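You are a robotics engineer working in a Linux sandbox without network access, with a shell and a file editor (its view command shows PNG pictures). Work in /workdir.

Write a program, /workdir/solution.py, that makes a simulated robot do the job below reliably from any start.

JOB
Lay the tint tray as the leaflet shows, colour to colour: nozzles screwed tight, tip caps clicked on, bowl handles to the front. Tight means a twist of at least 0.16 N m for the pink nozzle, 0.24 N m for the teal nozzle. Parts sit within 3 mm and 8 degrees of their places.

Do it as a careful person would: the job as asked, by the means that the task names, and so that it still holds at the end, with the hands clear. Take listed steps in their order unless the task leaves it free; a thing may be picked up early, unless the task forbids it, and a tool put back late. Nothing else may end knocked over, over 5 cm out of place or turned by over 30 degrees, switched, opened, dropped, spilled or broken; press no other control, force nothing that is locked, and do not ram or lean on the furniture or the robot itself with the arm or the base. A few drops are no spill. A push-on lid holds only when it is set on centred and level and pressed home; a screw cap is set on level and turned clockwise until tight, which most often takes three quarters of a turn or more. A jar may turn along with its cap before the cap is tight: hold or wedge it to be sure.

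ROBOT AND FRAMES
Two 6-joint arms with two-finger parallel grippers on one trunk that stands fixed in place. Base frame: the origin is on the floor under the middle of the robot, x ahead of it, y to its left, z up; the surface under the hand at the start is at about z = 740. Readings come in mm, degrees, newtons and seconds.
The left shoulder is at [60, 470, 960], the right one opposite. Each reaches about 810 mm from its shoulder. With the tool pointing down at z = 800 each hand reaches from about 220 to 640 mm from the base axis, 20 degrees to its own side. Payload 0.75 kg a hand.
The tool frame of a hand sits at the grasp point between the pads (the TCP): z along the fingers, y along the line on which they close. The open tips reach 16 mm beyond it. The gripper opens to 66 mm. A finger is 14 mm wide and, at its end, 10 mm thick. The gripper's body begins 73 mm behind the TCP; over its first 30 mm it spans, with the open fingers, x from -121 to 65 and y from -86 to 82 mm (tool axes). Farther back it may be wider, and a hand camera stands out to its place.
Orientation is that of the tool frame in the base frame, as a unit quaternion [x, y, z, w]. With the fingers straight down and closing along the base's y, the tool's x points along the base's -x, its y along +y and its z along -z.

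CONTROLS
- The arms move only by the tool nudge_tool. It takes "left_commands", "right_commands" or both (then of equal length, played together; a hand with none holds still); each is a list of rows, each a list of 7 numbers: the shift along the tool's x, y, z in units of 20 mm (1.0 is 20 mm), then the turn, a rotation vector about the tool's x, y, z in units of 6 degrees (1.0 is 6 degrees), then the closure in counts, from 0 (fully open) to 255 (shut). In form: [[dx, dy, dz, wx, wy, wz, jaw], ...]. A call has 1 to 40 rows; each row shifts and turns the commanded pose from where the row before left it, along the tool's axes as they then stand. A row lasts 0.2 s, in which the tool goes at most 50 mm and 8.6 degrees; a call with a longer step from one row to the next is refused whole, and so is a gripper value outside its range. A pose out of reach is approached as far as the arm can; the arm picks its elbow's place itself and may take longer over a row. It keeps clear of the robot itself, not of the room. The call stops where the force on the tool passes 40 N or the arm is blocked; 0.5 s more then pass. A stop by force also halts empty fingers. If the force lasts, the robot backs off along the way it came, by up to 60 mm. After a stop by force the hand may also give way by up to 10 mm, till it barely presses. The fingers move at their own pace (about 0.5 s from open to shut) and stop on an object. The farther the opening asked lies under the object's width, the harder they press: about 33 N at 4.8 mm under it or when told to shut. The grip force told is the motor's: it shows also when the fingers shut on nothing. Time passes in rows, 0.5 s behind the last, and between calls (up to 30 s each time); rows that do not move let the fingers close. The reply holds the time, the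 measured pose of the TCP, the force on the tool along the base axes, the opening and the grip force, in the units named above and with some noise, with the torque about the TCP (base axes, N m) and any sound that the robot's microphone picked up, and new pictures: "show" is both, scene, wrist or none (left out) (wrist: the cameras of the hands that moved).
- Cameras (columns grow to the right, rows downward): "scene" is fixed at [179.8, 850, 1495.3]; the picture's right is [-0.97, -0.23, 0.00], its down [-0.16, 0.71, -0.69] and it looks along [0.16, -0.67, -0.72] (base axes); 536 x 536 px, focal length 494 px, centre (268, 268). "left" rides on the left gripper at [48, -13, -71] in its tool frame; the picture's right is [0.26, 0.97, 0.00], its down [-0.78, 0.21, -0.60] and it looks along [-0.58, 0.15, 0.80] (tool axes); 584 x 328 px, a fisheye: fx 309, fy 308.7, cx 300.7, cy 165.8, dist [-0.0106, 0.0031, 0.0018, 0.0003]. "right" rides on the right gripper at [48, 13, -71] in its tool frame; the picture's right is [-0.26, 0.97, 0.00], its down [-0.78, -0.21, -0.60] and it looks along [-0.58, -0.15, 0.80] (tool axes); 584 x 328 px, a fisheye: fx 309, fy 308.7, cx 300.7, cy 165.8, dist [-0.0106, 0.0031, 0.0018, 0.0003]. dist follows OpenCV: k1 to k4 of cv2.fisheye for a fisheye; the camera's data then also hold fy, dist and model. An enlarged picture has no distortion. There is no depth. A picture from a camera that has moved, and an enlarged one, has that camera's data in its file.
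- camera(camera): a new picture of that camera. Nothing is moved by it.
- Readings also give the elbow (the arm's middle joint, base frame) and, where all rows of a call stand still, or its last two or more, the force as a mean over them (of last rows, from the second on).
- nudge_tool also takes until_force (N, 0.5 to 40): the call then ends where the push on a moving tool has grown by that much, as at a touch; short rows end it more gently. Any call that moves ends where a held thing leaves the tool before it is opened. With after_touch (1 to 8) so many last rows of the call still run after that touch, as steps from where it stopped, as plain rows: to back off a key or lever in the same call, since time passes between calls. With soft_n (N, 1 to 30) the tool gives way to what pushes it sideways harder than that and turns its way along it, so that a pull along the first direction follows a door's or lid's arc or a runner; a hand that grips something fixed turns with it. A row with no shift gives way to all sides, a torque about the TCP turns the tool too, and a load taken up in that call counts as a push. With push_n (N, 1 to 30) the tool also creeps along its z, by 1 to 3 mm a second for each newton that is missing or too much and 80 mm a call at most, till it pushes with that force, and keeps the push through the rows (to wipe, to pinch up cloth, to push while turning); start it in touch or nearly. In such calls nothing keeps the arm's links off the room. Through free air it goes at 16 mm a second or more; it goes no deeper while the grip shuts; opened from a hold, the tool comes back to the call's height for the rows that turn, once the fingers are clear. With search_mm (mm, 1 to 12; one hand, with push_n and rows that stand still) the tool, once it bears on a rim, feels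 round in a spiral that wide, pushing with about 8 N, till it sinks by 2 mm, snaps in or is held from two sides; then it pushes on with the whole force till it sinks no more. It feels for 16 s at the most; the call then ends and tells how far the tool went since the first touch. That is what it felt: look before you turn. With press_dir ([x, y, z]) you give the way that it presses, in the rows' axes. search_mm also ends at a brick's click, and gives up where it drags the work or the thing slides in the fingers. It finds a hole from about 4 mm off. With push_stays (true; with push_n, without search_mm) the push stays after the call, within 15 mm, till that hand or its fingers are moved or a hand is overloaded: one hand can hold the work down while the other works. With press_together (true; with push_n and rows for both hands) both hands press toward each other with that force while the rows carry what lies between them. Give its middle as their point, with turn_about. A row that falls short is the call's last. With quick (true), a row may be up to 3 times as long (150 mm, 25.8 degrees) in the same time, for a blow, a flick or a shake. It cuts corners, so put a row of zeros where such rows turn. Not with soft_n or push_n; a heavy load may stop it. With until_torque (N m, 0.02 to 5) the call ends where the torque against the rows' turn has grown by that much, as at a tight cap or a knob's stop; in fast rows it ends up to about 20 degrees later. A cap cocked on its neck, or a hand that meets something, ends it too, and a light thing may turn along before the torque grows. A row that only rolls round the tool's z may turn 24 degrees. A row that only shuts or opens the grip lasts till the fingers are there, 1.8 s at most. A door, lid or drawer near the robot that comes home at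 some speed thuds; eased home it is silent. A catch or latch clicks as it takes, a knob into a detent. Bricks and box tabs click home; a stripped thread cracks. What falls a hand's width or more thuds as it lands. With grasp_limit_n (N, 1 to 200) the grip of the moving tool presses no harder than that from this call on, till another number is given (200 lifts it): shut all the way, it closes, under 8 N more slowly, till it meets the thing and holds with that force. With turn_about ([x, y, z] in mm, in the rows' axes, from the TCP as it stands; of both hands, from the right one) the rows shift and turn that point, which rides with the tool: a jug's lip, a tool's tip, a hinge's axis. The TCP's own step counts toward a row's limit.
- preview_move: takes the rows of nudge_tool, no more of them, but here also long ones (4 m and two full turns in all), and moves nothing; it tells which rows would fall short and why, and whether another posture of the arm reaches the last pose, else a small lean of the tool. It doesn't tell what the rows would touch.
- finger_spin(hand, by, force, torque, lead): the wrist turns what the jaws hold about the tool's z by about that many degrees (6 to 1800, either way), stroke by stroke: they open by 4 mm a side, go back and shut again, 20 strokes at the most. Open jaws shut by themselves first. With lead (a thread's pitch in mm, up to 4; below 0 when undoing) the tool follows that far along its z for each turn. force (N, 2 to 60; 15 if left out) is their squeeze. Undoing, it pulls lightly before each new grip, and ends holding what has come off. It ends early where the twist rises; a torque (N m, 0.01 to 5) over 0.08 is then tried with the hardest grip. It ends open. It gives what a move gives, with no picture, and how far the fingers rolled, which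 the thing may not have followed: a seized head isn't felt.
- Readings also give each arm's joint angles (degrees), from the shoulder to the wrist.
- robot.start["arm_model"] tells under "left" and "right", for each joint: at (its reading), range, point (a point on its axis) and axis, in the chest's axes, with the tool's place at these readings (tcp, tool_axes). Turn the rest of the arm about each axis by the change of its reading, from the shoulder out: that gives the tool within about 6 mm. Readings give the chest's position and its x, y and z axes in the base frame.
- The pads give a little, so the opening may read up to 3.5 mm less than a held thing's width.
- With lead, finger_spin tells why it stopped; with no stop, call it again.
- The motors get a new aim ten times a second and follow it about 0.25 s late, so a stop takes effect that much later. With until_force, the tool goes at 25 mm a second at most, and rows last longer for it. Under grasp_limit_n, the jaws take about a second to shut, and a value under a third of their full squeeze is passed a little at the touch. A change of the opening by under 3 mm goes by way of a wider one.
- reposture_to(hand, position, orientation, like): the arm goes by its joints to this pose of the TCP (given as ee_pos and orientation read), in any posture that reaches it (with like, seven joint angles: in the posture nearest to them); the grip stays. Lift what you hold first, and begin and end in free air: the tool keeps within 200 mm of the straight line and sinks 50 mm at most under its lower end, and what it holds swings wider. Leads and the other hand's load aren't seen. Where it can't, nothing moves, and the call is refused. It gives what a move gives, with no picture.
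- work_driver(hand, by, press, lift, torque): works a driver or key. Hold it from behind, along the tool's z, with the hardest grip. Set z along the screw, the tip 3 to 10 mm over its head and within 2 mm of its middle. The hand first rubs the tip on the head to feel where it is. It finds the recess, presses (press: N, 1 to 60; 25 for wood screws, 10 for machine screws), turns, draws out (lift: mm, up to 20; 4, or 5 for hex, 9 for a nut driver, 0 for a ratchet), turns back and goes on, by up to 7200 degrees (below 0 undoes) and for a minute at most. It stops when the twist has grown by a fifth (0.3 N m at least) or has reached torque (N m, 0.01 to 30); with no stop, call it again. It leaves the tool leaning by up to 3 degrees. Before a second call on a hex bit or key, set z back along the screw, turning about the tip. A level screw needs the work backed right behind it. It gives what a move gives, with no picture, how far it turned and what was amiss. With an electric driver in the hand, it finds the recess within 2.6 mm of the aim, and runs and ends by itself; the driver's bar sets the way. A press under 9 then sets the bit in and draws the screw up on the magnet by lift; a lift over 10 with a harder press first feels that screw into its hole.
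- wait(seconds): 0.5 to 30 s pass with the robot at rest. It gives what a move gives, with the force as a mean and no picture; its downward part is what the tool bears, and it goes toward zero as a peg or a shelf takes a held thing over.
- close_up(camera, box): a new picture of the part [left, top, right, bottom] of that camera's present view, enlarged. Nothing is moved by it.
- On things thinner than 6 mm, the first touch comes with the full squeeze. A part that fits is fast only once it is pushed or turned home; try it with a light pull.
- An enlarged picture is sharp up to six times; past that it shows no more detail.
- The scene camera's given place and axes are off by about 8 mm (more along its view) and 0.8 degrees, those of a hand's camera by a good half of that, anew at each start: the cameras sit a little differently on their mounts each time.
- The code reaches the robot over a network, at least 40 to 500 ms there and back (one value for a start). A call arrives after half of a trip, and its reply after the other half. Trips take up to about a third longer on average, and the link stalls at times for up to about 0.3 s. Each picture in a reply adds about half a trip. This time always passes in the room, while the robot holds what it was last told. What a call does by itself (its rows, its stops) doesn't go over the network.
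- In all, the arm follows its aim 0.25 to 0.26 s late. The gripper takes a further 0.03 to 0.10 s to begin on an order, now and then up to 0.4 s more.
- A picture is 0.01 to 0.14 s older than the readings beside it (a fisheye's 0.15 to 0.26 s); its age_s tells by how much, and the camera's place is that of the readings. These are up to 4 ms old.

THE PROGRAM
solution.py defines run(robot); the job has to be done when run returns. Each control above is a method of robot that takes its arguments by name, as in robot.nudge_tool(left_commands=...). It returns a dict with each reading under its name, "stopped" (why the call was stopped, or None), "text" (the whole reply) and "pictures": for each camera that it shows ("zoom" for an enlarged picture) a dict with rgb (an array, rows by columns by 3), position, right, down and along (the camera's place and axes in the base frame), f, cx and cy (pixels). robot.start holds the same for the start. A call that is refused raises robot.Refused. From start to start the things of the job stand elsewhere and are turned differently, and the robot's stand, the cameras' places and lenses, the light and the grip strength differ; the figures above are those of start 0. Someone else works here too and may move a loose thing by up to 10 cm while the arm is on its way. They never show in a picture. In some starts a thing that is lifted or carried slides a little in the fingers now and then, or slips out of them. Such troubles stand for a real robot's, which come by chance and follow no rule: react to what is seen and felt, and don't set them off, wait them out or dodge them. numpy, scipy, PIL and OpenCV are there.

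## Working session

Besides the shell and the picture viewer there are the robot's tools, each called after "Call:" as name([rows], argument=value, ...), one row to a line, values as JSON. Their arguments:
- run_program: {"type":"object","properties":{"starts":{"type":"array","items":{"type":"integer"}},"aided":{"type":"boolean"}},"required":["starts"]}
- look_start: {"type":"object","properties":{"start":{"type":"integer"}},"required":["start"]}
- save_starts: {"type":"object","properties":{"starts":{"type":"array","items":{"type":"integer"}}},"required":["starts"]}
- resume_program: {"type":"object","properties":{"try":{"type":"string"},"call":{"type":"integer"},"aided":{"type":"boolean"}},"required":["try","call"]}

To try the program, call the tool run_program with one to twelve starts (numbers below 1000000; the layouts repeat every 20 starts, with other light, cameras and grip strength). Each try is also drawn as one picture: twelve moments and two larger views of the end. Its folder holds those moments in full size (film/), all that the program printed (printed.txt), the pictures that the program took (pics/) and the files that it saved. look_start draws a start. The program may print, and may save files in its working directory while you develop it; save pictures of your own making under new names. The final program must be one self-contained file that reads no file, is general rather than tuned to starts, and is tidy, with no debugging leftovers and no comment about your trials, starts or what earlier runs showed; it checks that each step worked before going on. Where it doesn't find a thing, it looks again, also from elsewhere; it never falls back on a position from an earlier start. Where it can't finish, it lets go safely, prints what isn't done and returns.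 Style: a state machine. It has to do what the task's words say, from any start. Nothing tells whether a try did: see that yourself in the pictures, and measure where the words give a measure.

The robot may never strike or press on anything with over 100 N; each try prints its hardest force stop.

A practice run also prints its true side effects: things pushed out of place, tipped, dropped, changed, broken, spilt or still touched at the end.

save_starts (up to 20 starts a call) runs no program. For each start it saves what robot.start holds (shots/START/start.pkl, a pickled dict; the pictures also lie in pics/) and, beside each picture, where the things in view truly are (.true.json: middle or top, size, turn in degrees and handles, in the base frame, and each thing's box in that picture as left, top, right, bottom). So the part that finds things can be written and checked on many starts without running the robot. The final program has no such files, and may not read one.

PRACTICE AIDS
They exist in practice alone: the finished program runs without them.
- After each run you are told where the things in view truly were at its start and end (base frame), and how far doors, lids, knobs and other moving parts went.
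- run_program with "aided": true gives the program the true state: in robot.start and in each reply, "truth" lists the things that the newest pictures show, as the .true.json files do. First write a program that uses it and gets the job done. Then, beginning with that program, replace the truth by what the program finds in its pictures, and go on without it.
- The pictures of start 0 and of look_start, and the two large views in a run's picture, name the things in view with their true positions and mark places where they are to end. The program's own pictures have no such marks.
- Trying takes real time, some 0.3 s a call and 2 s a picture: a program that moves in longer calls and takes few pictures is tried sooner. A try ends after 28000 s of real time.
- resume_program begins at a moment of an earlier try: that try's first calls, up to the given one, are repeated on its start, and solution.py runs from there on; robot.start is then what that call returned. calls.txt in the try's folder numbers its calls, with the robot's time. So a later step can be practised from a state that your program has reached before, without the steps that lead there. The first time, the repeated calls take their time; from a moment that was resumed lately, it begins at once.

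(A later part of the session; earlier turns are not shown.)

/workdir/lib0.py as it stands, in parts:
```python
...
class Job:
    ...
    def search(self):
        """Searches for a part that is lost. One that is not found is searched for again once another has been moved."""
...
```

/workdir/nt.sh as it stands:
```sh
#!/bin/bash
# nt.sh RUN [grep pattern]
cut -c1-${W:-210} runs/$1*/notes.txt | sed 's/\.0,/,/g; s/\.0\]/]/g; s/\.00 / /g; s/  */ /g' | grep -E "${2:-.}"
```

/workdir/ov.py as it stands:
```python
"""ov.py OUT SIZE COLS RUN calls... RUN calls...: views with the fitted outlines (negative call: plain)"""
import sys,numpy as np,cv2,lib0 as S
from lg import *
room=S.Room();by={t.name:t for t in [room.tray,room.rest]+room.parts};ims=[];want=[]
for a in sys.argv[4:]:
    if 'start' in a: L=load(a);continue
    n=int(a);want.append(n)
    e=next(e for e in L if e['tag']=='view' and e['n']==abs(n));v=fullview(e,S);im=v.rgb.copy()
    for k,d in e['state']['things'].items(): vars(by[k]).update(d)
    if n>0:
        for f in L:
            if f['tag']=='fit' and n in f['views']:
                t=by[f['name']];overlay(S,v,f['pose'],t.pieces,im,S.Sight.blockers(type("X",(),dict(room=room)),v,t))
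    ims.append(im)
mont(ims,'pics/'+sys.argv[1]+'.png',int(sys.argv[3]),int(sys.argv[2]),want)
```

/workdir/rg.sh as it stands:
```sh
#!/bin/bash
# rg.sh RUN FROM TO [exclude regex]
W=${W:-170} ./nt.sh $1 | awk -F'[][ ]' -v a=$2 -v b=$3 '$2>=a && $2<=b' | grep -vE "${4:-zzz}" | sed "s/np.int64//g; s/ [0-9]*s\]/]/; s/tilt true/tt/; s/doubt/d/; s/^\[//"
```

```bash
cd /workdir && ./rg.sh 037_start58 416 520 'STATE|cand|find' | cut -c1-150 | head -60; echo; ./rg.sh 037_start27 1106 1180 'STATE|cand|find|weak' | cut -c1-160 | head -50
```

```text
416] fit teal brush OK n [115] sup 0.93 moved [ 2.9 -0.7 -0.04] 0.7deg d 1.1 err [-4.51 -0.49 -0.18] tt 90 mine 89.4
416] placed teal brush False 67.33
416] PLAN pink bottle [('right', 6, (270), 5.7, array([ -10., -120., 7.])), ('left', 0, (315), 1.5, 'F')]
419] fit pink bottle OK n [62] sup 1 moved [ 1.66 1.48 -1.27] 0.2deg d 1.0 err [-3.02 4.64 -1.19] tt 0 mine 0.1
419] fit pink nozzle weak n [0] sup 0 moved [0. 0. 0.] 0.0deg d 4.4 err [-2.98 1.22 -0.42] tt 0 mine 0.1
419] fit teal nozzle weak n [0] sup 0 moved [-0. 0. 0.] 0.0deg d 4.4 err [-2.83 0.36 -0.88] tt 0 mine 0.2
419] fit pink tip cap weak n [0] sup 0 moved [-0. 0. 0.] 0.0deg d 4.4 err [-3.79 0.89 -0.31] tt 0 mine 0.1
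419] fit teal tip cap weak n [0] sup 0 moved [0. 0. 0.] 0.0deg d 4.4 err [-3.02 0.87 -0.31] tt 0 mine 0.0
419] fit teal tube weak n [0] sup 0 moved [0. 0. 0.] 0.0deg d 7.8 err [-2.43 2.23 0.11] tt 94 mine 94.7
421] fit pink bottle OK n [94] sup 1 moved [-0.73 0.37 -1.17] 0.1deg d 1.1 err [-3.75 5.01 -2.36] tt 0 mine 0.1
426] fit pink bottle OK n [73] sup 1 moved [ 1.17 -0.66 0.11] 0.0deg d 1.0 err [-2.59 4.35 -2.25] tt 0 mine 0.2
430] miss [ 0.49 0.03 -0.08] 12
431] gap 43.40
437] fit pink bottle OK n [70] sup 0.99 moved [0.98 1.22 0.01] 0.1deg d 0.6 err [-2.59 4.25 -1.77] tt 0 mine 0.3
440] fit pink bottle OK n [46] sup 1 moved [-0.08 0.38 -0.43] 0.7deg d 0.7 err [-5.23 0.07 -0.4 ] tt 1 mine 0.8
440] fit tray OK n [15] sup 0.79 moved [-2.99 0.17 0.04] 0.2deg d 1.7 err [-6.34 0.44 -0.34] tt 0 mine 0.4
440] fit pink nozzle weak n [0] sup 0 moved [0. 0. 0.] 0.0deg d 4.4 err [-2.98 1.22 -0.42] tt 0 mine 0.1
440] fit teal nozzle weak n [0] sup 0 moved [-0. 0. 0.] 0.0deg d 4.4 err [-2.83 0.36 -0.88] tt 0 mine 0.2
440] fit pink tip cap weak n [0] sup 0 moved [-0. 0. 0.] 0.0deg d 4.4 err [-3.79 0.89 -0.31] tt 0 mine 0.1
440] fit pink tube weak n [0] sup 0 moved [-0. 0. 0.] 0.0deg d 7.8 err [-1.43 0.73 -0.52] tt 94 mine 94.2
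440] fit teal tube weak n [0] sup 0 moved [0. 0. 0.] 0.0deg d 7.8 err [-2.43 2.23 0.11] tt 94 mine 94.7
440] fit pink brush weak n [0] sup 0 moved [ 0. -0. 0.] 0.0deg d 11.0 err [-3.9 -0.64 -0.02] tt 90 mine 90.0
440] fit teal brush OK n [14] sup 0.93 moved [-1.76 -0.3 0.04] 1.7deg d 5.4 err [-6.27 -0.79 -0.14] tt 90 mine 89.5
442] fit pink bottle OK n [75] sup 0.93 moved [ 0.05 0.08 -0.14] 0.1deg d 0.6 err [-5.65 0.45 -0.76] tt 0 mine 0.7
443] fit tray OK n [144] sup 0.95 moved [ 0.48 0.45 -0.27] 0.2deg d 0.5 err [-5.86 0.89 -0.61] tt 0 mine 0.3
443] fit tray OK n [23] sup 0.79 moved [-0.07 0.01 -0.01] 0.1deg d 0.7 err [-5.93 0.9 -0.62] tt 0 mine 0.4
453] miss [-1.02 -0.12 -1.06] 15
454] fit pink bottle OK n [75] sup 0.94 moved [ 0.04 0.03 -0.07] 0.0deg d 0.6 err [-5.85 0.47 -0.66] tt 0 mine 0.7
455] fit tray OK n [145] sup 0.99 moved [-0.19 -0.08 0.14] 0.1deg d 0.5 err [-6.12 0.82 -0.49] tt 0 mine 0.4
455] fit tray OK n [50] sup 0.94 moved [ 0.04 -0.03 -0.18] 0.1deg d 0.6 err [-6.08 0.79 -0.66] tt 0 mine 0.4
466] miss [-2.08 -2.38 -6.6 ] 11
467] pushed [3.7 3. 9.8] [357.13 22.75 835.49]
468] HOP 0 0 height 10.72
471] fit pink bottle OK n [69] sup 0.90 moved [-0.05 0. 0.02] 0.1deg d 0.6 err [-5.32 0.38 -0.98] tt 1 mine 0.8
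472] fit tray OK n [144] sup 0.96 moved [-0.28 -0.07 -0.05] 0.1deg d 0.4 err [-6.36 0.72 -0.72] tt 0 mine 0.3
472] fit tray OK n [47] sup 0.87 moved [ 0.09 -0.05 -0.13] 0.1deg d 0.6 err [-6.27 0.67 -0.84] tt 0 mine 0.4
483] miss [-2.21 -2.11 -6.7 ] 11
484] pushed [3.9 2.4 8.9] [357.7 24.5 835.09]
485] HOP 1 0 height 10.80
488] fit pink bottle OK n [69] sup 0.90 moved [-0.06 -0.03 0.07] 0.1deg d 0.6 err [-5.89 0.52 -1.08] tt 1 mine 1.0
489] fit tray OK n [146] sup 0.97 moved [-0.16 0.05 0.17] 0.0deg d 0.4 err [-6.43 0.72 -0.67] tt 0 mine 0.4
489] fit tray OK n [45] sup 0.80 moved [ 0.05 -0.1 -0.15] 0.1deg d 0.6 err [-6.38 0.62 -0.82] tt 0 mine 0.5
500] miss [-2.61 -2.37 -6.47] 11
501] pushed [4.9 4.6 9.7] [357.23 19.31 834.73]
502] HOP -1 0 height 10.47
505] fit pink bottle OK n [71] sup 0.90 moved [ 0.01 0.23 -0.17] 0.7deg d 0.6 err [-5.89 0.33 -1.07] tt 3 mine 2.0
506] fit tray OK n [139] sup 0.93 moved [0.07 0.14 0.71] 0.1deg d 0.5 err [-6.31 0.75 -0.11] tt 0 mine 0.4
506] fit tray OK n [48] sup 0.84 moved [ 0.07 -0.01 -0.18] 0.2deg d 0.5 err [-6.24 0.75 -0.29] tt 0 mine 0.5
517] miss [-2.41 -1.92 -5.27] 11
518] pushed [4.7 3.5 7.6] [357.01 22.21 834.72]
519] HOP 0 0 height 9.38

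1106] fit pink brush OK n [80] sup 0.73 moved [ 4.28 -0.62 -0.36] 0.9deg d 1.2 err [ 3.23 -5.86 0.38] tt 2 mine 0.5
1106] placed pink brush True 0.79
1106] PLAN teal brush [('left', 19, (180), 8.8, array([ 38., 156., 22.])), ('right', 13, (165), 3.9, 'F')]
1109] fit tray OK n [63] sup 0.97 moved [-1.89 -1.86 1.3 ] 0.3deg d 1.2 err [-0.87 -8.21 1.77] tt 0 mine 0.2
1109] fit teal brush OK n [45] sup 1 moved [ 1.68 -1.42 0.27] 1.7deg d 2.4 err [-1.34 -7.03 1.64] tt 90 mine 89.8
1111] fit teal brush OK n [104] sup 0.97 moved [ 0.64 0.58 -0.18] 4.0deg d 0.9 err [-0.7 -6.45 1.46] tt 90 mine 90.2
1116] fit teal brush OK n [76] sup 0.90 moved [0.05 0.05 0.16] 0.1deg d 1.2 err [-0.65 -6.4 1.61] tt 90 mine 90.2
1119] miss [-0.23 0.45 -0.23] 22
1120] gap 39.10
1124] fit teal brush OK n [59] sup 0.76 moved [ 1.14 -3.22 0.31] 0.4deg d 1.4 err [-0.15 -7.9 1.27] tt 90 mine 90.3
1125] text: stopped in row 10 (left hand): the held thing left the tool; the commanded pose is now the measured one
1126] TROUBLE the left arm was stopped: stopped in row 10 (left hand): the held thing left the tool; the commanded pose is now the measured one
1141] fit tray OK n [ 53 79 238] sup 0.95 moved [ 1.03 0.48 -0.77] 0.2deg d 1.4 err [ 0.16 -7.73 1. ] tt 0 mine 0.1
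1141] fit pink bottle OK n [ 0 32 31] sup 0.94 moved [-0.24 0.25 -0.48] 0.9deg d 2.3 err [-1.09 -7.67 0.98] tt 0 mine 0.6
1141] fit teal bottle OK n [ 2 6 39] sup 1 moved [ 0.29 -0.39 -0.94] 1.1deg d 2.5 err [-0.22 -6.84 0.3 ] tt 0 mine 0.9
1141] fit pink nozzle OK n [ 0 13 28] sup 1 moved [ 1.3 -1.7 -0.23] 0.1deg d 2.1 err [-1.74 -7.37 1.29] tt 0 mine 0.7
1141] fit teal nozzle OK n [ 0 0 19] sup 1 moved [ 0. 0.02 -0.47] 0.2deg d 2.9 err [-1.14 -6.56 0.41] tt 0 mine 1.4
1141] fit pink tip cap OK n [ 0 2 17] sup 1 moved [ 0.49 0.68 -0.67] 0.2deg d 2.3 err [-1.34 -7.57 -0.28] tt 0 mine 0.7
1141] fit teal tip cap OK n [ 0 0 18] sup 1 moved [ 1.01 0.77 -0.13] 0.0deg d 3.1 err [-0.87 -6.82 -1.15] tt 0 mine 1.5
1141] fit pink tube OK n [ 0 36 37] sup 0.86 moved [-0.73 0.71 -0.5 ] 0.8deg d 2.1 err [-0.67 -7.22 -0.28] tt 0 mine 1.0
1141] fit teal tube OK n [14 0 13] sup 0.75 moved [-0.42 -0.34 -0.49] 3.7deg d 2.6 err [-1.16 -7.18 0.07] tt 0 mine 0.4
1141] fit pink brush OK n [ 6 61 26] sup 0.99 moved [-1.08 0.16 0.79] 2.0deg d 2.1 err [ 1.38 -7.14 1.72] tt 2 mine 2.4
1141] PLAN teal brush [('left', 39, (340), 7, 'F')]
1143] fit tray OK n [102] sup 0.96 moved [ 0.51 0.14 -0.05] 0.3deg d 0.9 err [ 0.67 -7.6 0.96] tt 0 mine 0.2
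1143] fit teal brush OK n [43] sup 1 moved [ 1.48 -0.83 -0.04] 0.3deg d 2.2 err [ 0.34 -6.54 2.89] tt 94 mine 93.7
1143] fit pink bowl OK n [17] sup 0.68 moved [0.41 1.64 0.23] 1.5deg d 1.6 err [ 2.06 -5.72 1.03] tt 0 mine 0.1
1145] fit teal brush OK n [113] sup 0.88 moved [ 0.55 0.68 -1.34] 2.6deg d 2.0 err [ 0.89 -5.86 1.56] tt 94 mine 94.7
1154] fit teal brush OK n [167] sup 1 moved [ 0.72 -0.15 -0.13] 0.8deg d 1.9 err [ 0.61 -6.01 2.42] tt 94 mine 94.5
1165] miss [ -4.33 1.5 -13.4 ] 28
1166] gap 0.00
1166] TROUBLE the fingers did not close on the teal brush
1179] fit tray OK n [155 39 44] sup 0.92 moved [ 0.16 -0.36 -0.34] 0.3deg d 1.5 err [ 0.83 -7.95 0.61] tt 0 mine 0.2
1179] fit pink bottle OK n [36 16 8] sup 1 moved [ 0.85 -0.03 -0.4 ] 0.4deg d 2.1 err [ 0.37 -7.96 0.31] tt 0 mine 0.8
1179] fit teal bottle OK n [36 0 7] sup 0.88 moved [ 0.44 -0.01 -0.29] 0.5deg d 2.3 err [ 0.82 -7.11 -0.3 ] tt 0 mine 1.3
1179] fit pink nozzle OK n [28 0 6] sup 1 moved [ 0.55 0.09 -0.1 ] 0.2deg d 2.2 err [ 0.02 -8.04 0.52] tt 0 mine 1.0
1179] fit teal nozzle OK n [28 0 4] sup 1 moved [ 0.83 0.14 -0.08] 0.3deg d 2.2 err [ 0.14 -6.98 -0.28] tt 0 mine 1.7
1179] fit pink tip cap OK n [13 0 0] sup 0.72 moved [-0.7 0.64 -0.25] 0.1deg d 3.1 err [-0.37 -7.79 -1.3 ] tt 0 mine 1.1
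1179] fit teal tip cap OK n [17 0 11] sup 0.82 moved [0.39 0.32 0.72] 0.2deg d 2.1 err [ 0.69 -7.07 -1.12] tt 0 mine 1.6
1179] fit pink tube OK n [46 22 1] sup 0.90 moved [ 0.01 -0.15 0.13] 0.9deg d 2.0 err [-0.04 -7.64 -0.37] tt 0 mine 0.6
1179] fit teal tube OK n [ 7 0 12] sup 0.61 moved [ 0.62 -1.08 -0.18] 5.3deg d 2.8 err [ 0.05 -8.52 -0.47] tt 0 mine 1.1
1179] fit pink brush OK n [21 41 0] sup 0.98 moved [-0.62 0.04 0.24] 0.6deg d 2.4 err [ 1.32 -7.39 1.78] tt 2 mine 2.6
1179] fit teal brush OK n [33 57 41] sup 0.86 moved [ 8.43 1.06 -1.77] 7.0deg d 2.0 err [-1.95 -6.95 5.65] tt 90 mine 91.6
1179] fit pink bowl OK n [ 9 16 68] sup 0.96 moved [-0.32 -1.82 0.32] 0.9deg d 1.7 err [ 1.74 -7.54 1.34] tt 0 mine 0.0
1179] fit teal bowl OK n [ 0 0 13] sup 0.87 moved [-0.6 -2.39 0.21] 1.4deg d 2.7 err [ 1.37 -7.24 0.95] tt 0 mine 0.2
1179] PLAN teal brush []
1179] TROUBLE there is no way to carry the teal brush
```

```bash
cd /workdir && cat src/f_plan.py
```

```text
# ---------------------------------------------------------------- planning

HARD = 7.0


def strain(q):
    """How ill a posture suits fine work: a stretched elbow, a straight wrist, a joint near its end."""
    room = np.minimum(q - JOINT_LOW, JOINT_HIGH - q)
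    return (np.maximum(0, 1 - room / [10, 8, 27, 40, 29, 15]) ** 2) @ [1, 1, 1.75, 1, 2, 1] + np.abs(q[..., 3]) / 200


def approach(side, poses, lift, back=BACK_OFF):
    """The postures at these poses, before them along the fingers and above them."""
    return postures_for(side, np.stack([poses, poses @ shift(z=-back), shift(z=lift) @ poses]))


def posture_cost(postures):
    fine = (within_range(postures) & (np.abs(postures - postures[0]).max(axis=-1) < 45)).all(axis=0)
    return np.where(fine, strain(postures).max(axis=0), np.inf)


def crowding_cost(space, postures, gap):
    cost = 0.0
    for q, wanted in zip(postures, (8.0, 15.0, 15.0)):
        clear = space.clearance(q, gap)
        if clear < -1.0:
            return np.inf
        cost += max(0.0, 1 - clear / wanted) ** 2 + 2.0 * (clear < 0)
    return cost


@dataclasses.dataclass(eq=False)
class Station:
    """A pose that a part has or may be given; `local` is that pose on its `base`.

    With a `swing`, the part is not set down there but sweeps its base along.
    """

    pose: np.ndarray
    base: Thing
    local: np.ndarray
    lift: float
    socketed: bool = False
    cost: float = 0.0
    final: bool = False
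    swing: object = None

    def approach(self, side, tools):
        return approach(side, tools, self.lift, 0.0 if self.swing else BACK_OFF)


@dataclasses.dataclass
class Swing:
    """An arc over the table round a `pivot`, given in the frame of the thing that is swept along it."""

    pivot: np.ndarray
    sense: int
    length: float = 0.0

    def by(self, length):
        return shift(*self.pivot) @ turn(z=self.sense * np.degrees(length / norm(self.pivot))) @ shift(*-self.pivot)


@dataclasses.dataclass
class Leg:
    """One carrying of a part: `angle` turns the grip about its axis at the start, `spin` turns the part at the end."""

    start: Station
    end: Station
    arm: object
    grip: Grip
    angle: float
    spin: float
    cost: float


class Planner:
    """Plans a part's way to its place, by way of stopovers where one hold won't do.

    A hold is an arm, a grip and an angle; its twins take the part alike, since it is symmetric.
    `costs` holds the cost of each twin of each hold at each station: at first that of the posture
    alone, and the crowding as well once a cheapest way has led over it. A part that is not yet `due`
    keeps out of its own place.
    """

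    def __init__(self, room, part, due=True):
        self.room, self.part, self.due, kind = room, part, due, part.kind
        self.twins = np.arange(0, 360, kind.period)
        holder = next((arm for arm in room.arms if arm.load is part), None)
        grips = kind.grips + ([Grip(invert(part.grip), holder.gap, (0,), 0.0)] if holder else [])
        self.holds = [(arm, grip, angle) for arm in room.arms for grip in grips for angle in grip.angles if angle < kind.period]
        self.sides = np.array([arm.side for arm, _, _ in self.holds])
        self.tools = np.array([[turn(z=angle + twin) @ grip.pose for twin in self.twins] for _, grip, angle in self.holds])
        self.fees = np.array([1.5 + grip.cost + part.penalties[arm, grip] for arm, grip, _ in self.holds])
        self.near = cKDTree(np.concatenate([thing.points() for thing in room.things() if thing is not part]))
        self.neighbours = cKDTree(np.concatenate([np.zeros((1, 3))] + [one.points() for one in room.things() if one.kind and one is not part]))
        self.spaces = {(arm, socketed): room.space(arm, [part] + [room.base_of(part)] * (kind in (NOZZLE, CAP) and socketed), True)
                       for arm in room.arms for socketed in (False, True)}
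        self.stations, self.costs, self.checked = [], np.zeros((0,) + self.tools.shape[:2]), set()
        self.add([self.station(part.pose, part.seated), self.station(room.seat_of(part) @ turn(z=kind.spin), True, final=True)])
        if not due:
            self.costs[1] = np.inf
        if holder:
            held = next(k for k, hold in enumerate(self.holds) if hold[:2] == (holder, grips[-1]))
            self.costs[0] = np.inf
            self.costs[0, held, 0] = 0.0
            self.costs[1, held] += 2.5 * part.balks
            self.checked.add((0, held, 0))
        for index, hold, twin in np.argwhere(np.isfinite(self.costs)):
            self.check(index, hold, twin)

    def station(self, pose, socketed=False, **more):
        base = self.room.base_of(self.part) if socketed else self.room.tray
        return Station(pose, base, invert(base.pose) @ pose, 22.0 + (self.part.kind.sink if socketed else 10.0), socketed, **more)

    def posture_costs(self, station):
        costs, tools = np.full(self.tools.shape[:2], np.inf), station.pose @ self.tools
        for side in SHOULDER:
            fit = (self.sides == side)[:, None] & (tools[..., 2, 2] < 0.1) & (np.abs(tools[..., 2, 1]) < 0.76)
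            costs[fit] = posture_cost(station.approach(side, tools[fit])) + (2.0 * tools[fit][:, 2, 1]) ** 2
        return costs

    def crowding(self, station, hold, twin):
        arm, grip, _ = self.holds[hold]
        postures = station.approach(arm.side, station.pose @ self.tools[hold, twin])
        return crowding_cost(self.spaces[arm, station.socketed], postures, grip.opening)

    def full_costs(self, station, least):
        """The costs at a station, crowding and all, but none under `least`."""
        costs = self.posture_costs(station)
        for hold, twin in np.argwhere(np.isfinite(costs + least)):
            costs[hold, twin] += self.crowding(station, hold, twin)
        return np.maximum(costs, least)

    def ease_at(self, pose):
        """The cost of the best hold if the part stood at this pose, up to that of a hard one."""
        station, best = self.station(pose), HARD
        costs = self.posture_costs(station) + self.fees[:, None]
        for hold, twin in sorted(np.argwhere(costs < best).tolist(), key=lambda entry: costs[tuple(entry)]):
            if costs[hold, twin] < best:
                best = min(best, costs[hold, twin] + self.crowding(station, hold, twin))
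        return best

    def add(self, stations, tables=None):
        if tables is not None:
            self.checked |= {(len(self.stations) + index, hold, twin) for index, hold, twin in np.argwhere(np.isfinite(tables))}
        tables = [self.posture_costs(station) for station in stations] if tables is None else tables
        self.stations, self.costs = self.stations + stations, np.r_[self.costs, np.reshape(tables, (-1,) + self.costs.shape[1:])]

    def check(self, index, hold, twin):
        """Adds the crowding to one cost; tells whether that had not been done before."""
        if (index, hold, twin) in self.checked:
            return False
        self.costs[index, hold, twin] += self.crowding(self.stations[index], hold, twin)
        self.checked.add((index, hold, twin))
        return True

    def way(self, ends, start=0):
        """The legs of the cheapest way to one of the stations, whose own costs are `ends`; and least costs from all."""
        arrival = np.array([station.cost for station in self.stations])
        prices = self.costs.min(axis=2)
        live = np.flatnonzero(np.isfinite(prices).sum(axis=0) > 1)
        prices = prices[:, live]
        while len(live):
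            to_go = ends
            for _ in range(4):
                onward = prices + (to_go + arrival)[:, None]
                through = prices + self.fees[live] + onward.min(axis=0)
                to_go = np.minimum(ends, through.min(axis=1))
            way, index, news = [], start, False
            while to_go[index] < ends[index]:
                column = through[index].argmin()
                hold, end = live[column], onward[:, column].argmin()
                first, last = self.costs[[index, end], hold].argmin(axis=1)
                arm, grip, angle = self.holds[hold]
                way.append(Leg(self.stations[index], self.stations[end], arm, grip, angle + self.twins[first],
                               self.twins[last] - self.twins[first], to_go[index]))
                news |= self.check(index, hold, first) | self.check(end, hold, last)
                prices[[index, end], column], index = self.costs[[index, end], hold].min(axis=1), end
            if not news:
                return way, to_go
        return [], ends

    def clear(self, pose, lift=0.0):
        """How far the part would be from the other parts and, lifted so much off what it lies on, from all things."""
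        points = carry(pose, self.part.skin[::3 if lift else 7])
        tests = [(self.near, points + UP * lift)] + [(self.neighbours, points)] * (lift > 0)
        return min([40.0] + [tree.query(some, distance_upper_bound=40.0)[0].min() for tree, some in tests])

    def sockets(self):
        """Stopovers in an empty socket, turned any way."""
        kind, colours = self.part.kind, (PINK, TEAL) if self.due else (-self.part.colour,)
        seats = [self.room.seat_of(self.room.part(kind, colour)) for colour in colours if kind.perch is not None]
        return [self.station(seat @ turn(z=spin), True, cost=0.3) for seat in seats for spin in range(0, 180, 15)
                if self.clear(seat @ shift(z=kind.sink + 15)) > 8]

    def perches(self):
        """Stopovers across a bowl's ring, or where the part has been before."""
        (x, y, _, _, _, top), perch = SOCKETS["bowl"], self.part.kind.perch
        poses = [self.room.tray.pose @ shift(x, y * colour, top) @ turn(z=yaw) @ perch
                 for colour in (PINK, TEAL) for yaw in range(0, 360, 15) if perch is not None]
        return [self.station(pose) for pose in poses + self.part.former_poses if self.clear(pose, 12.0) > 8]

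    def spots(self, count=400, on_side=False):
        """Stopovers on level ground: those that are roomiest and handiest for the arms that matter."""
        part, kind, found = self.part, self.part.kind, []
        rest = kind.rests[1 if on_side or kind is BRUSH else 0]
        shoulders = [SHOULDER[self.holds[table.min(axis=1).argmin()][0].side] for table in self.costs[:2]]
        for x, y in itertools.product(range(-110, 230, 20), range(-360, 280, 20)):
            ground = self.room.tray.pose @ shift(x, y, FLOOR * (abs(x) < 100 and abs(y) < 165))
            for yaw in (0,) if kind in ROUND and not on_side else range((x + y) % 60 // 2, 360, 30):
                pose = ground @ turn(z=yaw) @ rest
                clear = self.clear(pose)
                if clear > 8 and (carry(pose, part.skin[::11])[:, :2] > self.room.corner + 20).all():
                    far = np.linalg.norm(carry(pose, part.middle)[:2] - np.array(shoulders)[:, :2], axis=1)
                    found.append((max(np.abs(far - 430).max(), 60) - 2 * clear, self.station(pose, cost=0.6 - clear / 80)))
        return [station for _, station in sorted(found, key=lambda spot: spot[0])[:count]]

    def ends(self):
        return np.array([0.0 if station.final else np.inf for station in self.stations])

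    def way_to_place(self):
        """The legs to the part's place; none if there is no way."""
        way, round_part = self.way(self.ends())[0], self.part.kind in ROUND
        stages = [(lambda: self.sockets() + self.perches(), 4.5), (self.spots, 5.5 if round_part else 8.0)]
        if round_part and self.part.pose[2, 2] < 0.9:
            stages.append((functools.partial(self.spots, on_side=True), 8.0))
        for more, worth in stages:
            if cost_of(way) > worth and np.isfinite(self.costs[:2]).any(axis=(1, 2)).all():
                self.add(more())
                way = self.way(self.ends())[0]
        return way

    def way_down(self):
        """The leg to any stopover."""
        self.add(self.sockets() + self.perches() + self.spots(100))
        return self.way(np.r_[np.inf, np.zeros(len(self.stations) - 1)])[0]


@contextlib.contextmanager
def as_if_laid(room, parts):
    """Lets the room be, for a while, as it will be with these parts in their places."""
    before = [(part.pose, part.seated) for part in parts]
    for part in parts:
        if not part.done:
            part.pose, part.seated = room.seat_of(part) @ turn(z=part.kind.spin), True
    try:
        yield
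    finally:
        for part, (pose, seated) in zip(parts, before):
            part.pose, part.seated = pose, seated


def cost_of(way):
    return way[0].cost if way else 40.0


def best_first(room, parts):
    """Of the two parts of one step, that which had better go first."""
    def cost(order):
        with as_if_laid(room, order[:1]):
            second = cost_of(Planner(room, order[1]).way_to_place())
        return 1.2 * cost_of(Planner(room, order[0]).way_to_place()) + second

    return min(itertools.permutations(parts), key=cost)[0] if len(parts) > 1 else parts[0]


def plan_ahead(room, part):
    """A way to put by a part that is in the way, or that those going in before it would hem in; none if there is no need."""
    now = Planner(room, part, due=False)
    with as_if_laid(room, [other for other in room.parts if LEAFLET.index(other.kind) < LEAFLET.index(part.kind)]):
        staying = cost_of([] if part.seated or part.grip is not None else Planner(room, part).way_to_place())
        if staying < 7.5:
            return []
        later = Planner(room, part)
        stations = [station for station in later.perches() + later.spots(150) if now.clear(station.pose, 12.0) > 8]
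        later.add(stations + later.sockets())
    sockets, index = now.sockets(), 0
    now.add(stations + sockets)
    while True:
        least = later.way(later.ends(), index)[1][2:2 + len(stations)]
        way = now.way(np.r_[staying - 1.0, np.inf, least, np.full(len(sockets), np.inf)])[0]
        if not way or way[-1].end is now.stations[index]:
            return way
        index = now.stations.index(way[-1].end)


SWEEP_GAP = 10.0
SWEEP_STEP = 15.0


def sweeps(room, part, brush, planner, ease):
    """The stations from which a brush's tail can swing a standing part to where it is easier to take, and their costs."""
    others = cKDTree(np.concatenate([thing.points() for thing in room.things() if thing not in (part, brush)]))
    for yaw, sense, pitch, radius in itertools.product(range(0, 360, 10), (1, -1), (5, 14, 23, 32), (220.0, 320.0, 800.0)):
        touch = shift(0, sense * (part.skin[:, 0].max() + 3.0), 4.5 + 22.0 * np.sin(np.radians(pitch)))
        local, pivot = turn(z=yaw) @ touch @ lying(0.0, -pitch, at=22.0), carry(turn(z=yaw), [radius, 0.0, 0.0])
        costs, eases, best = 0.0, [HARD], HARD
        for length in np.r_[-SWEEP_GAP, SWEEP_STEP:180.0:SWEEP_STEP]:
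            swing = Swing(pivot, sense, length)
            moved = part.pose @ swing.by(length)
            costs = planner.full_costs(Station(moved @ local, part, local, 30.0, swing=swing), costs)
            swept = np.r_[brush.points(moved @ local)[::3], part.points(moved)[::7]]
            blocked = others.query(swept, distance_upper_bound=8.0)[0].min() < 7.0 or not room.on_table(moved[:3, 3] - 50)
            if best < 3.0 or blocked or np.isinf(costs).all():
                break
            eases.append(ease(*(moved[:2, 3] / 10).round() * 10))
            if max(eases[-2:]) < best - 0.3:
                best = max(eases[-2:])
                yield Station(part.pose @ swing.by(-SWEEP_GAP) @ local, part, local, 30.0, cost=best + length / 100, swing=swing), costs


def plan_sweep(room, part):
    """The brush with which to sweep a standing part within reach, and its legs to where that begins."""
    taker, plans = Planner(room, part), [(None, [])]
    ease = functools.lru_cache(None)(lambda x, y: taker.ease_at(shift(x, y, part.pose[2, 3])))
    for brush in [one for one in room.parts if one.kind is BRUSH and one.pose is not None and not one.done]:
        planner = Planner(room, brush, due=False)
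        for station, costs in sweeps(room, part, brush, planner, ease):
            planner.add([station], [costs])
        planner.add(planner.sockets() + planner.perches() + planner.spots(100))
        plans.append((brush, planner.way(np.array([0.0 if station.swing else np.inf for station in planner.stations]))[0]))
        note('SWEEPS', brush.name, sum(bool(station.swing) for station in planner.stations), cost_of(plans[-1][1]))
    return min(plans, key=lambda plan: cost_of(plan[1]))


BAR_GRIPS = [Grip(pointing((-37, bar, 5.5), yaw, lean * way) @ shift(-4, 0, -FINGERTIP), 10.0, EITHER_WAY, 0.0, 20.0)
             for bar in (-40, 40) for yaw, way in ((0, 1), (180, -1)) for lean in (15, 25, 35, 45)]


def plan_drawing(room, brush):
    """The arm, grip and angle for a bar's end, and the move of the brush rest that makes the brush easier to take."""
    rest, taker, plans = room.rest, Planner(room, brush), [(np.inf, None)]
    riders = [rest] + room.on_rest()
    taker.spaces = {(arm, False): room.space(arm, riders, True) for arm in room.arms}
    others = cKDTree(np.concatenate([thing.points() for thing in room.things() if thing not in riders]))
    for angle, length, twist in itertools.product(EITHER_WAY, (22.0, 32.0), (0, 15, -15)):
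        move = rest.pose @ shift(*carry(turn(z=angle), [-length, 0, 0])) @ turn(z=twist) @ invert(rest.pose)
        ease = taker.ease_at(move @ brush.pose)
        if ease < HARD and min(others.query(carry(move, thing.points()))[0].min() for thing in riders) > 6:
            for arm, grip in itertools.product(room.arms, BAR_GRIPS):
                tool = rest.pose @ turn(z=angle) @ grip.pose
                stops = [(approach(arm.side, tool, 10.0), [rest]), (approach(arm.side, move @ tool, 10.0), riders)]
                cost = sum(posture_cost(postures) for postures, _ in stops)
                if np.isfinite(cost):
                    cost += sum(crowding_cost(room.space(arm, without, True), postures, grip.opening) for postures, without in stops)
                    plans.append((ease + cost / 4, (arm, grip, angle, move)))
    return min(plans, key=lambda plan: plan[0])[1]


SCREWING_GAP = 46.0
#          tilt, force to the side, force downward
WEDGES = ((10.0, 5.0, 12.0), (11.5, 6.0, 15.0), (13.0, 7.0, 17.0), (14.5, 8.0, 19.0))
WEDGE_TURN = 40


def screwing_pose(nozzle, grip, angle, tilt=0.0, way=0.0):
    """The tool's pose on the nozzle, turned clockwise by `angle`, the bottle tilted in its well toward `way`."""
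    well = shift(*nozzle.pose[:3, 3]) @ shift(z=11 - NOZZLE_SEAT) @ turn(z=way)
    return well @ turn(y=tilt) @ turn(z=-way - angle) @ shift(z=NOZZLE_SEAT - 11) @ grip.pose


def plan_screwing(room, nozzle):
    """The arm, its grip, the angles of its longest easy stroke, and the angle and way at which it can wedge the bottle."""
    strokes = []
    for arm in room.arms:
        space = room.space(arm, without=[nozzle, room.base_of(nozzle)], alone=True)
        for grip in NOZZLE.grips:
            postures = [posture(arm.side, screwing_pose(nozzle, grip, angle)) for angle in range(0, 360, 10)]
            postures = [q if q is not None and space.clearance(q, SCREWING_GAP) > 3 else None for q in postures] * 2
            for first in range(36):
                worst = 0.0
                for count, q in enumerate(postures[first:first + 27]):
                    if q is None or count and np.abs(q - postures[first + count - 1]).max() > 22:
                        break
                    worst = max(worst, strain(q))
                    if count >= 3:
                        strokes.append((12 / count + 2 * worst + grip.cost, arm, grip, space, range(10 * first, 10 * (first + count) + 1, 10)))
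    for _, arm, grip, space, angles in sorted(strokes, key=lambda stroke: stroke[0])[:150]:
        wedges = []
        for angle in angles[:max(1, len(angles) - WEDGE_TURN // 10)]:
            closing = heading(screwing_pose(nozzle, grip, angle + 15)[:3, 1])
            for way in (closing, closing + 180):
                postures = [posture(arm.side, screwing_pose(nozzle, grip, angle + more, tilt, way))
                            for more in (0, WEDGE_TURN) for tilt, _, _ in WEDGES[::3]]
                if all(q is not None and space.clearance(q, grip.width) > 3 for q in postures):
                    wedges.append((max(map(strain, postures)) + 0.3 * np.cos(np.radians(way)), angle, way))
        postures = approach(arm.side, screwing_pose(nozzle, grip, angles[0]), 10.0)
        if wedges and np.isfinite(posture_cost(postures)) and np.isfinite(crowding_cost(space, postures, SCREWING_GAP)):
            return arm, grip, angles, min(wedges)[1:]
    return None
```

```bash
cd /workdir && export OMP_NUM_THREADS=1 && python ov.py t 400 3 037_start58 440 454 455 && cp pics/t.png pics/t1.png && python ov.py t 400 3 037_start27 1116 1124 1145 1154 && python - <<'E'
import cv2,numpy as np
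a=cv2.imread('pics/t1.png');b=cv2.imread('pics/t.png')
cv2.imwrite('pics/t.png',np.vstack([a,b]))
E
sed -n 100,132p src/c_shapes.py; ./nt.sh 037_start58 'text' | head -5
```

```text
    for way in (-1, 1):
        levels = [((-22, 20), 7, 28, -70), ((-31, 28), 6, 29, -42), ((-24, 18), 4, 24, -22), ((-1.5, 9), 0, 3, FINGERTIP)]
        pieces.append(Piece(PLAIN, *[oblong(xs, way * (gap / 2 + np.array([inner, outer])), z) for xs, inner, outer, z in levels]))
    camera = 13 if side == "right" else -13
    return pieces + [block(PLAIN, (-30, 30), (-86, 86), (-100, -68)), block(PLAIN, (-38, 36), (-32, 32), (-220, -100)),
                     block(PLAIN, (30, 66), (camera - 14, camera + 14), (-89, -62)),
                     Piece(PLAIN, oblong((-66, -38), (-26, 26), -137), oblong((-121, -38), (-26, 26), -112),
                           oblong((-109, -100), (-26, 26), -88))]


#                     x, y of the pink one, outer radius, bore, mouth, height
SOCKETS = {"bottle": (62.0, 36.0, 26.9, 23.0, 24.8, 32.2),
           "tube": (66.0, 92.0, 13.4, 9.55, 11.55, 25.3),
           "brush": (60.0, 140.0, 8.9, 4.05, 6.0, 52.0),
           "bowl": (-38.0, 80.0, 41.1, 37.1, 38.85, 18.2)}


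def tray_shape():
    pieces = []
    for x, y, outer, bore, mouth, top in SOCKETS.values():
        for colour in (PINK, TEAL):
            rims = [ring(radius, z, x, y * colour) for radius, z in ((bore, FLOOR), (bore, top - 3), (mouth, top))]
            pieces.append(Piece(colour, ring(outer, FLOOR, x, y * colour), ring(outer, top, x, y * colour), bore=rims))
    return pieces


TRAY_RIM = ([block(PLAIN, (x - 3, x + 3), (-165, 165), (0, 15)) for x in (-97, 97)]
            + [block(PLAIN, (-100, 100), (y - 3, y + 3), (0, 15)) for y in (-162, 162)])
BRUSH_REST = [block(PLAIN, (-45, 45), (y - 5, y + 5), (0, 10)) for y in (-40, 40)] + [block(PLAIN, (-6, 6), (-35, 35), (0, 4))]
NOZZLE_SEAT = 100.0
CAP_SEAT = 38.0


[265 490s] text: taken
[273 496s] text: taken
[280 502s] text: taken
[288 509s] text: taken
[297 517s] text: taken
```

View /workdir/pics/t.png

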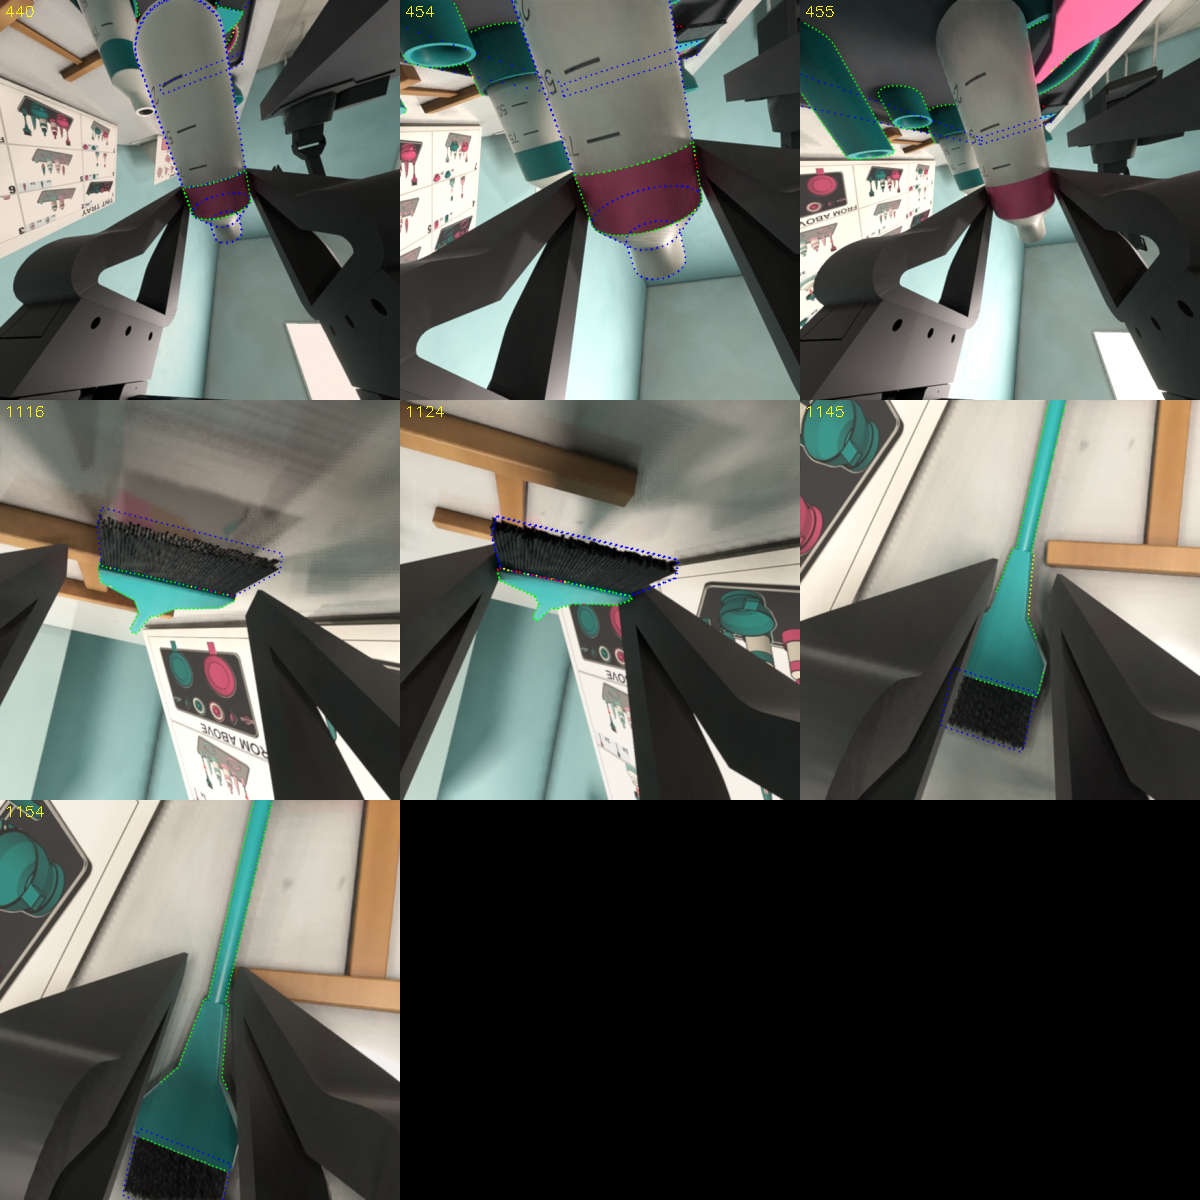

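```bash
cd /workdir && export OMP_NUM_THREADS=1 && python - <<'E'
import glob,re,collections
for f in sorted(glob.glob('runs/03[4-7]_*/notes.txt')):
    plan=None;out=[]
    for l in open(f):
        m=re.search(r"\[(\d+) .*PLAN (pink|teal) ([a-z ]+) \[\('(\w+)', (\d+).*?(F|array)",l)
        if m:
            plan=None
            if m[3]=='tip cap' and m[6]=='F': plan=dict(n=m[2],s=m[4][0]+m[5],fit=[],h=[],p=[],gap=None);out.append(plan)
        if not plan: continue
        m=re.search(r'\] gap (\S+)',l)
        if m: plan['gap']=m[1]
        m=re.search(r'\[(\d+) .*fit %s tip cap (\w+) n \[\s*(\d+)\] sup (\S+).*\] (\S+)deg'%plan['n'],l)
        if m and plan['gap'] and not plan['h']: plan['fit'].append('%s/%s'%(m[4][1:],m[5]) if plan['fit'] else m[1]+':%s/%s'%(m[4],m[5]))
        m=re.search(r'HOP.*height (\S+)',l)
        if m: plan['h'].append(round(float(m[1]),1))
        m=re.search(r'pressed \[.*?(-\d+)\.\].*?(\d+\.\d*)\s*\]$',l.strip())
        if m: plan['p'].append((int(m[1]),float(m[2])))
    for p in out: print(f[7:8]+f[14:16],p['s'],p['gap'],' '.join(p['fit'][:4]),p['h'][:3],[(-a,round(z-p['p'][0][1],1)) for a,z in p['p']])
E
```

```text
540 l2 11.10 835:0.30/0.0 .62/0.0 .62/0.0 .90/0.1 [-0.1] [(8, 0.0), (14, -1.0)]
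540 l3 11.10 879:0.36/0.0 .65/0.0 .81/0.1 .86/0.0 [0.1] [(8, 0.0)]
543 r3 11.20 540:0.12/0.0 .47/0.0 .79/0.2 .77/0.0 [0.9] [(8, 0.0)]
543 r4 11.30 586:0.11/0.0 .00/0.0 .23/0.1 .06/0.0 [9.0, -1.2] [(8, 0.0)]
549 l2 11.30 422:0.59/0.1 .88/0.0 .70/0.2 .86/0.1 [0.2] [(8, 0.0)]
549 l2 11.50 463:0.73/0.0 .93/0.0 .90/0.1 .89/0.1 [-0.3] [(8, 0.0)]
553 r3 11.60 479:0.14/0.0 .38/0.0 .17/0.0 .33/0.0 [0.5] [(8, 0.0)]
553 r4 11.40 534:0.62/0.0 .82/0.0 .65/0.0 .69/0.0 [0.8] [(8, 0.0)]
642 r0 11.50 815:0.54/0.0 .80/0.1 .74/0.0 .75/0.0 [1.6] [(8, 0.0)]
642 r3 11.70 859:0.53/6.4 .72/0.0 .74/0.0 .77/0.0 [-0.8] [(8, 0.0)]
644 l1 11.30 488:0.58/0.1 .79/0.0 .59/0.1 .50/0.0 [0.1] [(8, 0.0)]
644 l3 11.00 535:0.65/0.0 .68/0.0 .60/0.0 .58/0.0 [0.7] [(8, 0.0)]
655 l2 11.30 743:0.55/0.1 .79/0.0 .68/0.1 .69/0.1 [-0.0] [(8, 0.0)]
655 r4 11.10 791:0.37/0.0 .58/0.0 .76/0.1 .72/0.0 [-0.4] [(8, 0.0)]
660 l2 11.70 489:0.55/0.1 .82/0.0 .69/0.0 .67/0.0 [-0.1] [(8, 0.0)]
660 l3 11.20 537:0.14/0.0 [] []
660 l2 11.10 574:0.38/0.0 .77/0.0 .62/0.1 .67/0.0 [-0.6] [(8, 0.0), (14, -1.2)]
667 r4 11.00 645:0.22/0.0 .50/0.0 .47/8.4 .56/0.0 [1.6] [(8, 0.0), (14, -0.8)]
667 l2 11.60 774:0.53/1.5 [] []
667 l4 11.50 809:0.00/0.0 .52/0.0 .70/0.5 .44/0.0 [1.7] [(8, 0.0)]
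672 r3 11.30 675:0.36/8.8 .39/4.3 .44/8.3 .62/0.0 [-0.9] [(8, 0.0), (14, -0.6)]
672 l2 11.40 774:0.56/0.0 .74/0.0 .52/0.0 .58/0.0 [1.1] [(8, 0.0)]
727 r4 11.70 708:0.28/0.0 .25/0.0 .48/0.1 .51/0.0 [-0.2] [(8, 0.0)]
727 l2 11.50 825:0.27/0.0 .33/0.0 .27/0.0 .25/0.0 [0.2] [(8, 0.0)]
735 l2 11.60 758:0.59/0.1 .52/0.1 .66/0.1 .67/0.1 [-0.2] [(8, 0.0), (14, -1.7)]
735 r4 11.70 807:0.29/0.0 .67/0.0 .59/0.1 .67/0.0 [0.4] [(8, 0.0)]
750 l1 11.60 585:0.96/0.1 .81/0.0 .71/0.0 .75/0.1 [-0.5] [(8, 0.0), (14, -1.3)]
750 l4 11.40 632:0.29/0.0 .43/0.0 .60/0.0 .63/0.0 [0.8] [(8, 0.0), (14, -1.3)]
751 l0 11.30 786:0.84/0.1 .80/0.0 .65/0.0 .68/0.0 [1.7] [(8, 0.0), (14, -0.9)]
751 r4 11.60 829:0.33/8.7 .05/0.0 .44/11.1 .62/0.0 [12.5, 1.0] [(8, 0.0), (14, -0.3), (21, -27.3), (28, -29.8)]
751 r30 None  [-0.2] [(8, 0.0), (14, -1.4), (21, -2.3), (28, -6.7)]
751 r30 None  [-5.8] [(8, 0.0), (14, -0.8), (21, -1.2), (28, -1.8)]
751 r0 11.60 1692:0.62/4.7 .89/0.1 .92/0.1 .92/0.0 [8.4, 8.7, 8.8] []
751 r30 None  [8.8, 6.8] [(8, 0.0), (14, -0.3)]
758 r4 11.50 1645:0.36/0.1 .33/0.0 .57/0.2 .59/0.0 [0.2] [(8, 0.0)]
758 r5 11.50 1696:0.88/0.0 .78/0.0 .63/0.0 .62/0.0 [-0.4] []
```

```bash
cd /workdir && sed -n '/^class Fit/,$p' src/b_view.py
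```

```text
class Fit:
    """A thing's pose, fitted to its outline in one or more views.

    `spread` is how far each of the pose's three shifts and three turns, in the axes of `about`,
    is expected to be off; a zero holds it fast. Each view may be off by its own `doubt` besides,
    and the colours may bleed a little over their borders.
    """

    def __init__(self, views, pieces, pose, spread, about, reaches, others=None, start=None):
        self.views, self.pieces = views, pieces
        self.others = others or [()] * len(views)
        self.about, self.rest = about, invert(about) @ pose
        doubts = [view.doubt if len(views) > 1 else 0.0 for view in views]
        self.prior = 1.0 / np.maximum(np.r_[spread, np.repeat(doubts, 3), 0.2], 1e-4) ** 2
        self.x = np.zeros(len(self.prior)) if start is None else start.x
        self.information = np.zeros((len(self.x), len(self.x)))
        self.found, self.expected = np.zeros(len(views), int), np.zeros(len(views), int)
        for reach in reaches:
            self._round(reach)
        self.pose = self.about @ step(self.x[:6]) @ self.rest
        self.count = int(self.found.sum())
        self.support = self.count / max(self.expected.sum(), 1)
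        self.good = self.count >= 10 and self.support >= 0.4
        self.denied = self.expected.sum() >= 16 and self.support < 0.3

    def seen_in(self, k, change=0.0):
        """The pose as view k alone has it."""
        return self.about @ step(self.x[:6] + np.r_[self.x[6 + 3 * k:9 + 3 * k], 0, 0, 0] + change) @ self.rest

    def doubt_at(self, point):
        """How unsure the place of this point of the thing is."""
        slope = np.c_[np.eye(3), np.radians(np.cross(np.eye(3), carry(self.rest, point)).T)]
        return float(np.sqrt(np.trace(slope @ np.linalg.inv(self.information + np.diag(self.prior))[:6, :6] @ slope.T)))

    def _round(self, reach):
        error, slope, source = np.zeros(0), np.zeros((0, len(self.x))), np.zeros(0, int)
        for k, (view, others) in enumerate(zip(self.views, self.others)):
            point, spot, normal, colour = outline(view, self.seen_in(k), self.pieces, others)
            self.expected[k] = len(point)
            if len(point):
                offset, good = find_edges(view, spot, normal, colour, reach)
                here, *near = [(view.project(carry(self.seen_in(k, change), point[good])) * normal[good]).sum(axis=1)
                               for change in np.r_[np.zeros((1, 6)), np.eye(6) * 0.01]]
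                rows = np.zeros((good.sum(), len(self.x)))
                rows[:, :6] = (np.array(near) - here).T / 0.01
                rows[:, 6 + 3 * k:9 + 3 * k] = rows[:, :3]
                rows[:, -1] = view.scale_at(self.about[:3, 3])
                error = np.r_[error, rows[:, -1] * self.x[-1] - offset[good]]
                slope, source = np.r_[slope, rows], np.r_[source, [k] * len(rows)]
        scale, change = max(0.7, reach / 4.0), np.zeros(len(self.x))
        for _ in range(4):
            weight = 0.25 / (scale ** 2 + (error + slope @ change) ** 2)
            self.information = slope.T @ (slope * weight[:, None])
            change = -np.linalg.solve(self.information + np.diag(self.prior), slope.T @ (weight * error) + self.prior * self.x)
        self.x = self.x + change
        self.found = np.bincount(source[np.abs(error + slope @ change) < 1.6].astype(int), minlength=len(self.views))


def match_roughly(view, pose, pieces, reach):
    """The pose that slides, turns and scales a thing's outline onto its colours in the picture."""
    point, spot, normal, colour = outline(view, pose, pieces, spacing=12.0)
    if len(point) < 12:
        return pose
    tint = np.pad(cv2.GaussianBlur(view.tint, (0, 0), 2), 1)
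    across, down = (grid.ravel() for grid in np.meshgrid(*[np.arange(-reach, reach + 1, 3)] * 2))

    def tint_at(pixels):
        rows = np.clip(pixels[:, 1:] + down + 1, 0, tint.shape[0] - 1).astype(int)
        return tint[rows, np.clip(pixels[:, :1] + across + 1, 0, tint.shape[1] - 1).astype(int)]

    best, target, middle = -1.0, spot, spot.mean(axis=0)
    for roll in (-6, -3, 0, 3, 6):
        for size in (0.94, 1.0, 1.06):
            moved = middle + (spot - middle) @ turn(z=roll)[:2, :2].T * size
            merit = (colour[:, None] * (tint_at(moved - 3 * normal) - tint_at(moved + 4 * normal))).mean(axis=0)
            k = merit.argmax()
            if merit[k] > best:
                best, target = merit[k], moved + [across[k], down[k]]

    def placed(x):
        return view.pose @ step(x) @ invert(view.pose) @ pose

    def misses(x):
        return np.r_[(view.project(carry(placed(x), point)) - target).ravel() / 10, x[:3] / 6, x[3:] / 4]

    return placed(least_squares(misses, np.zeros(6)).x)
```

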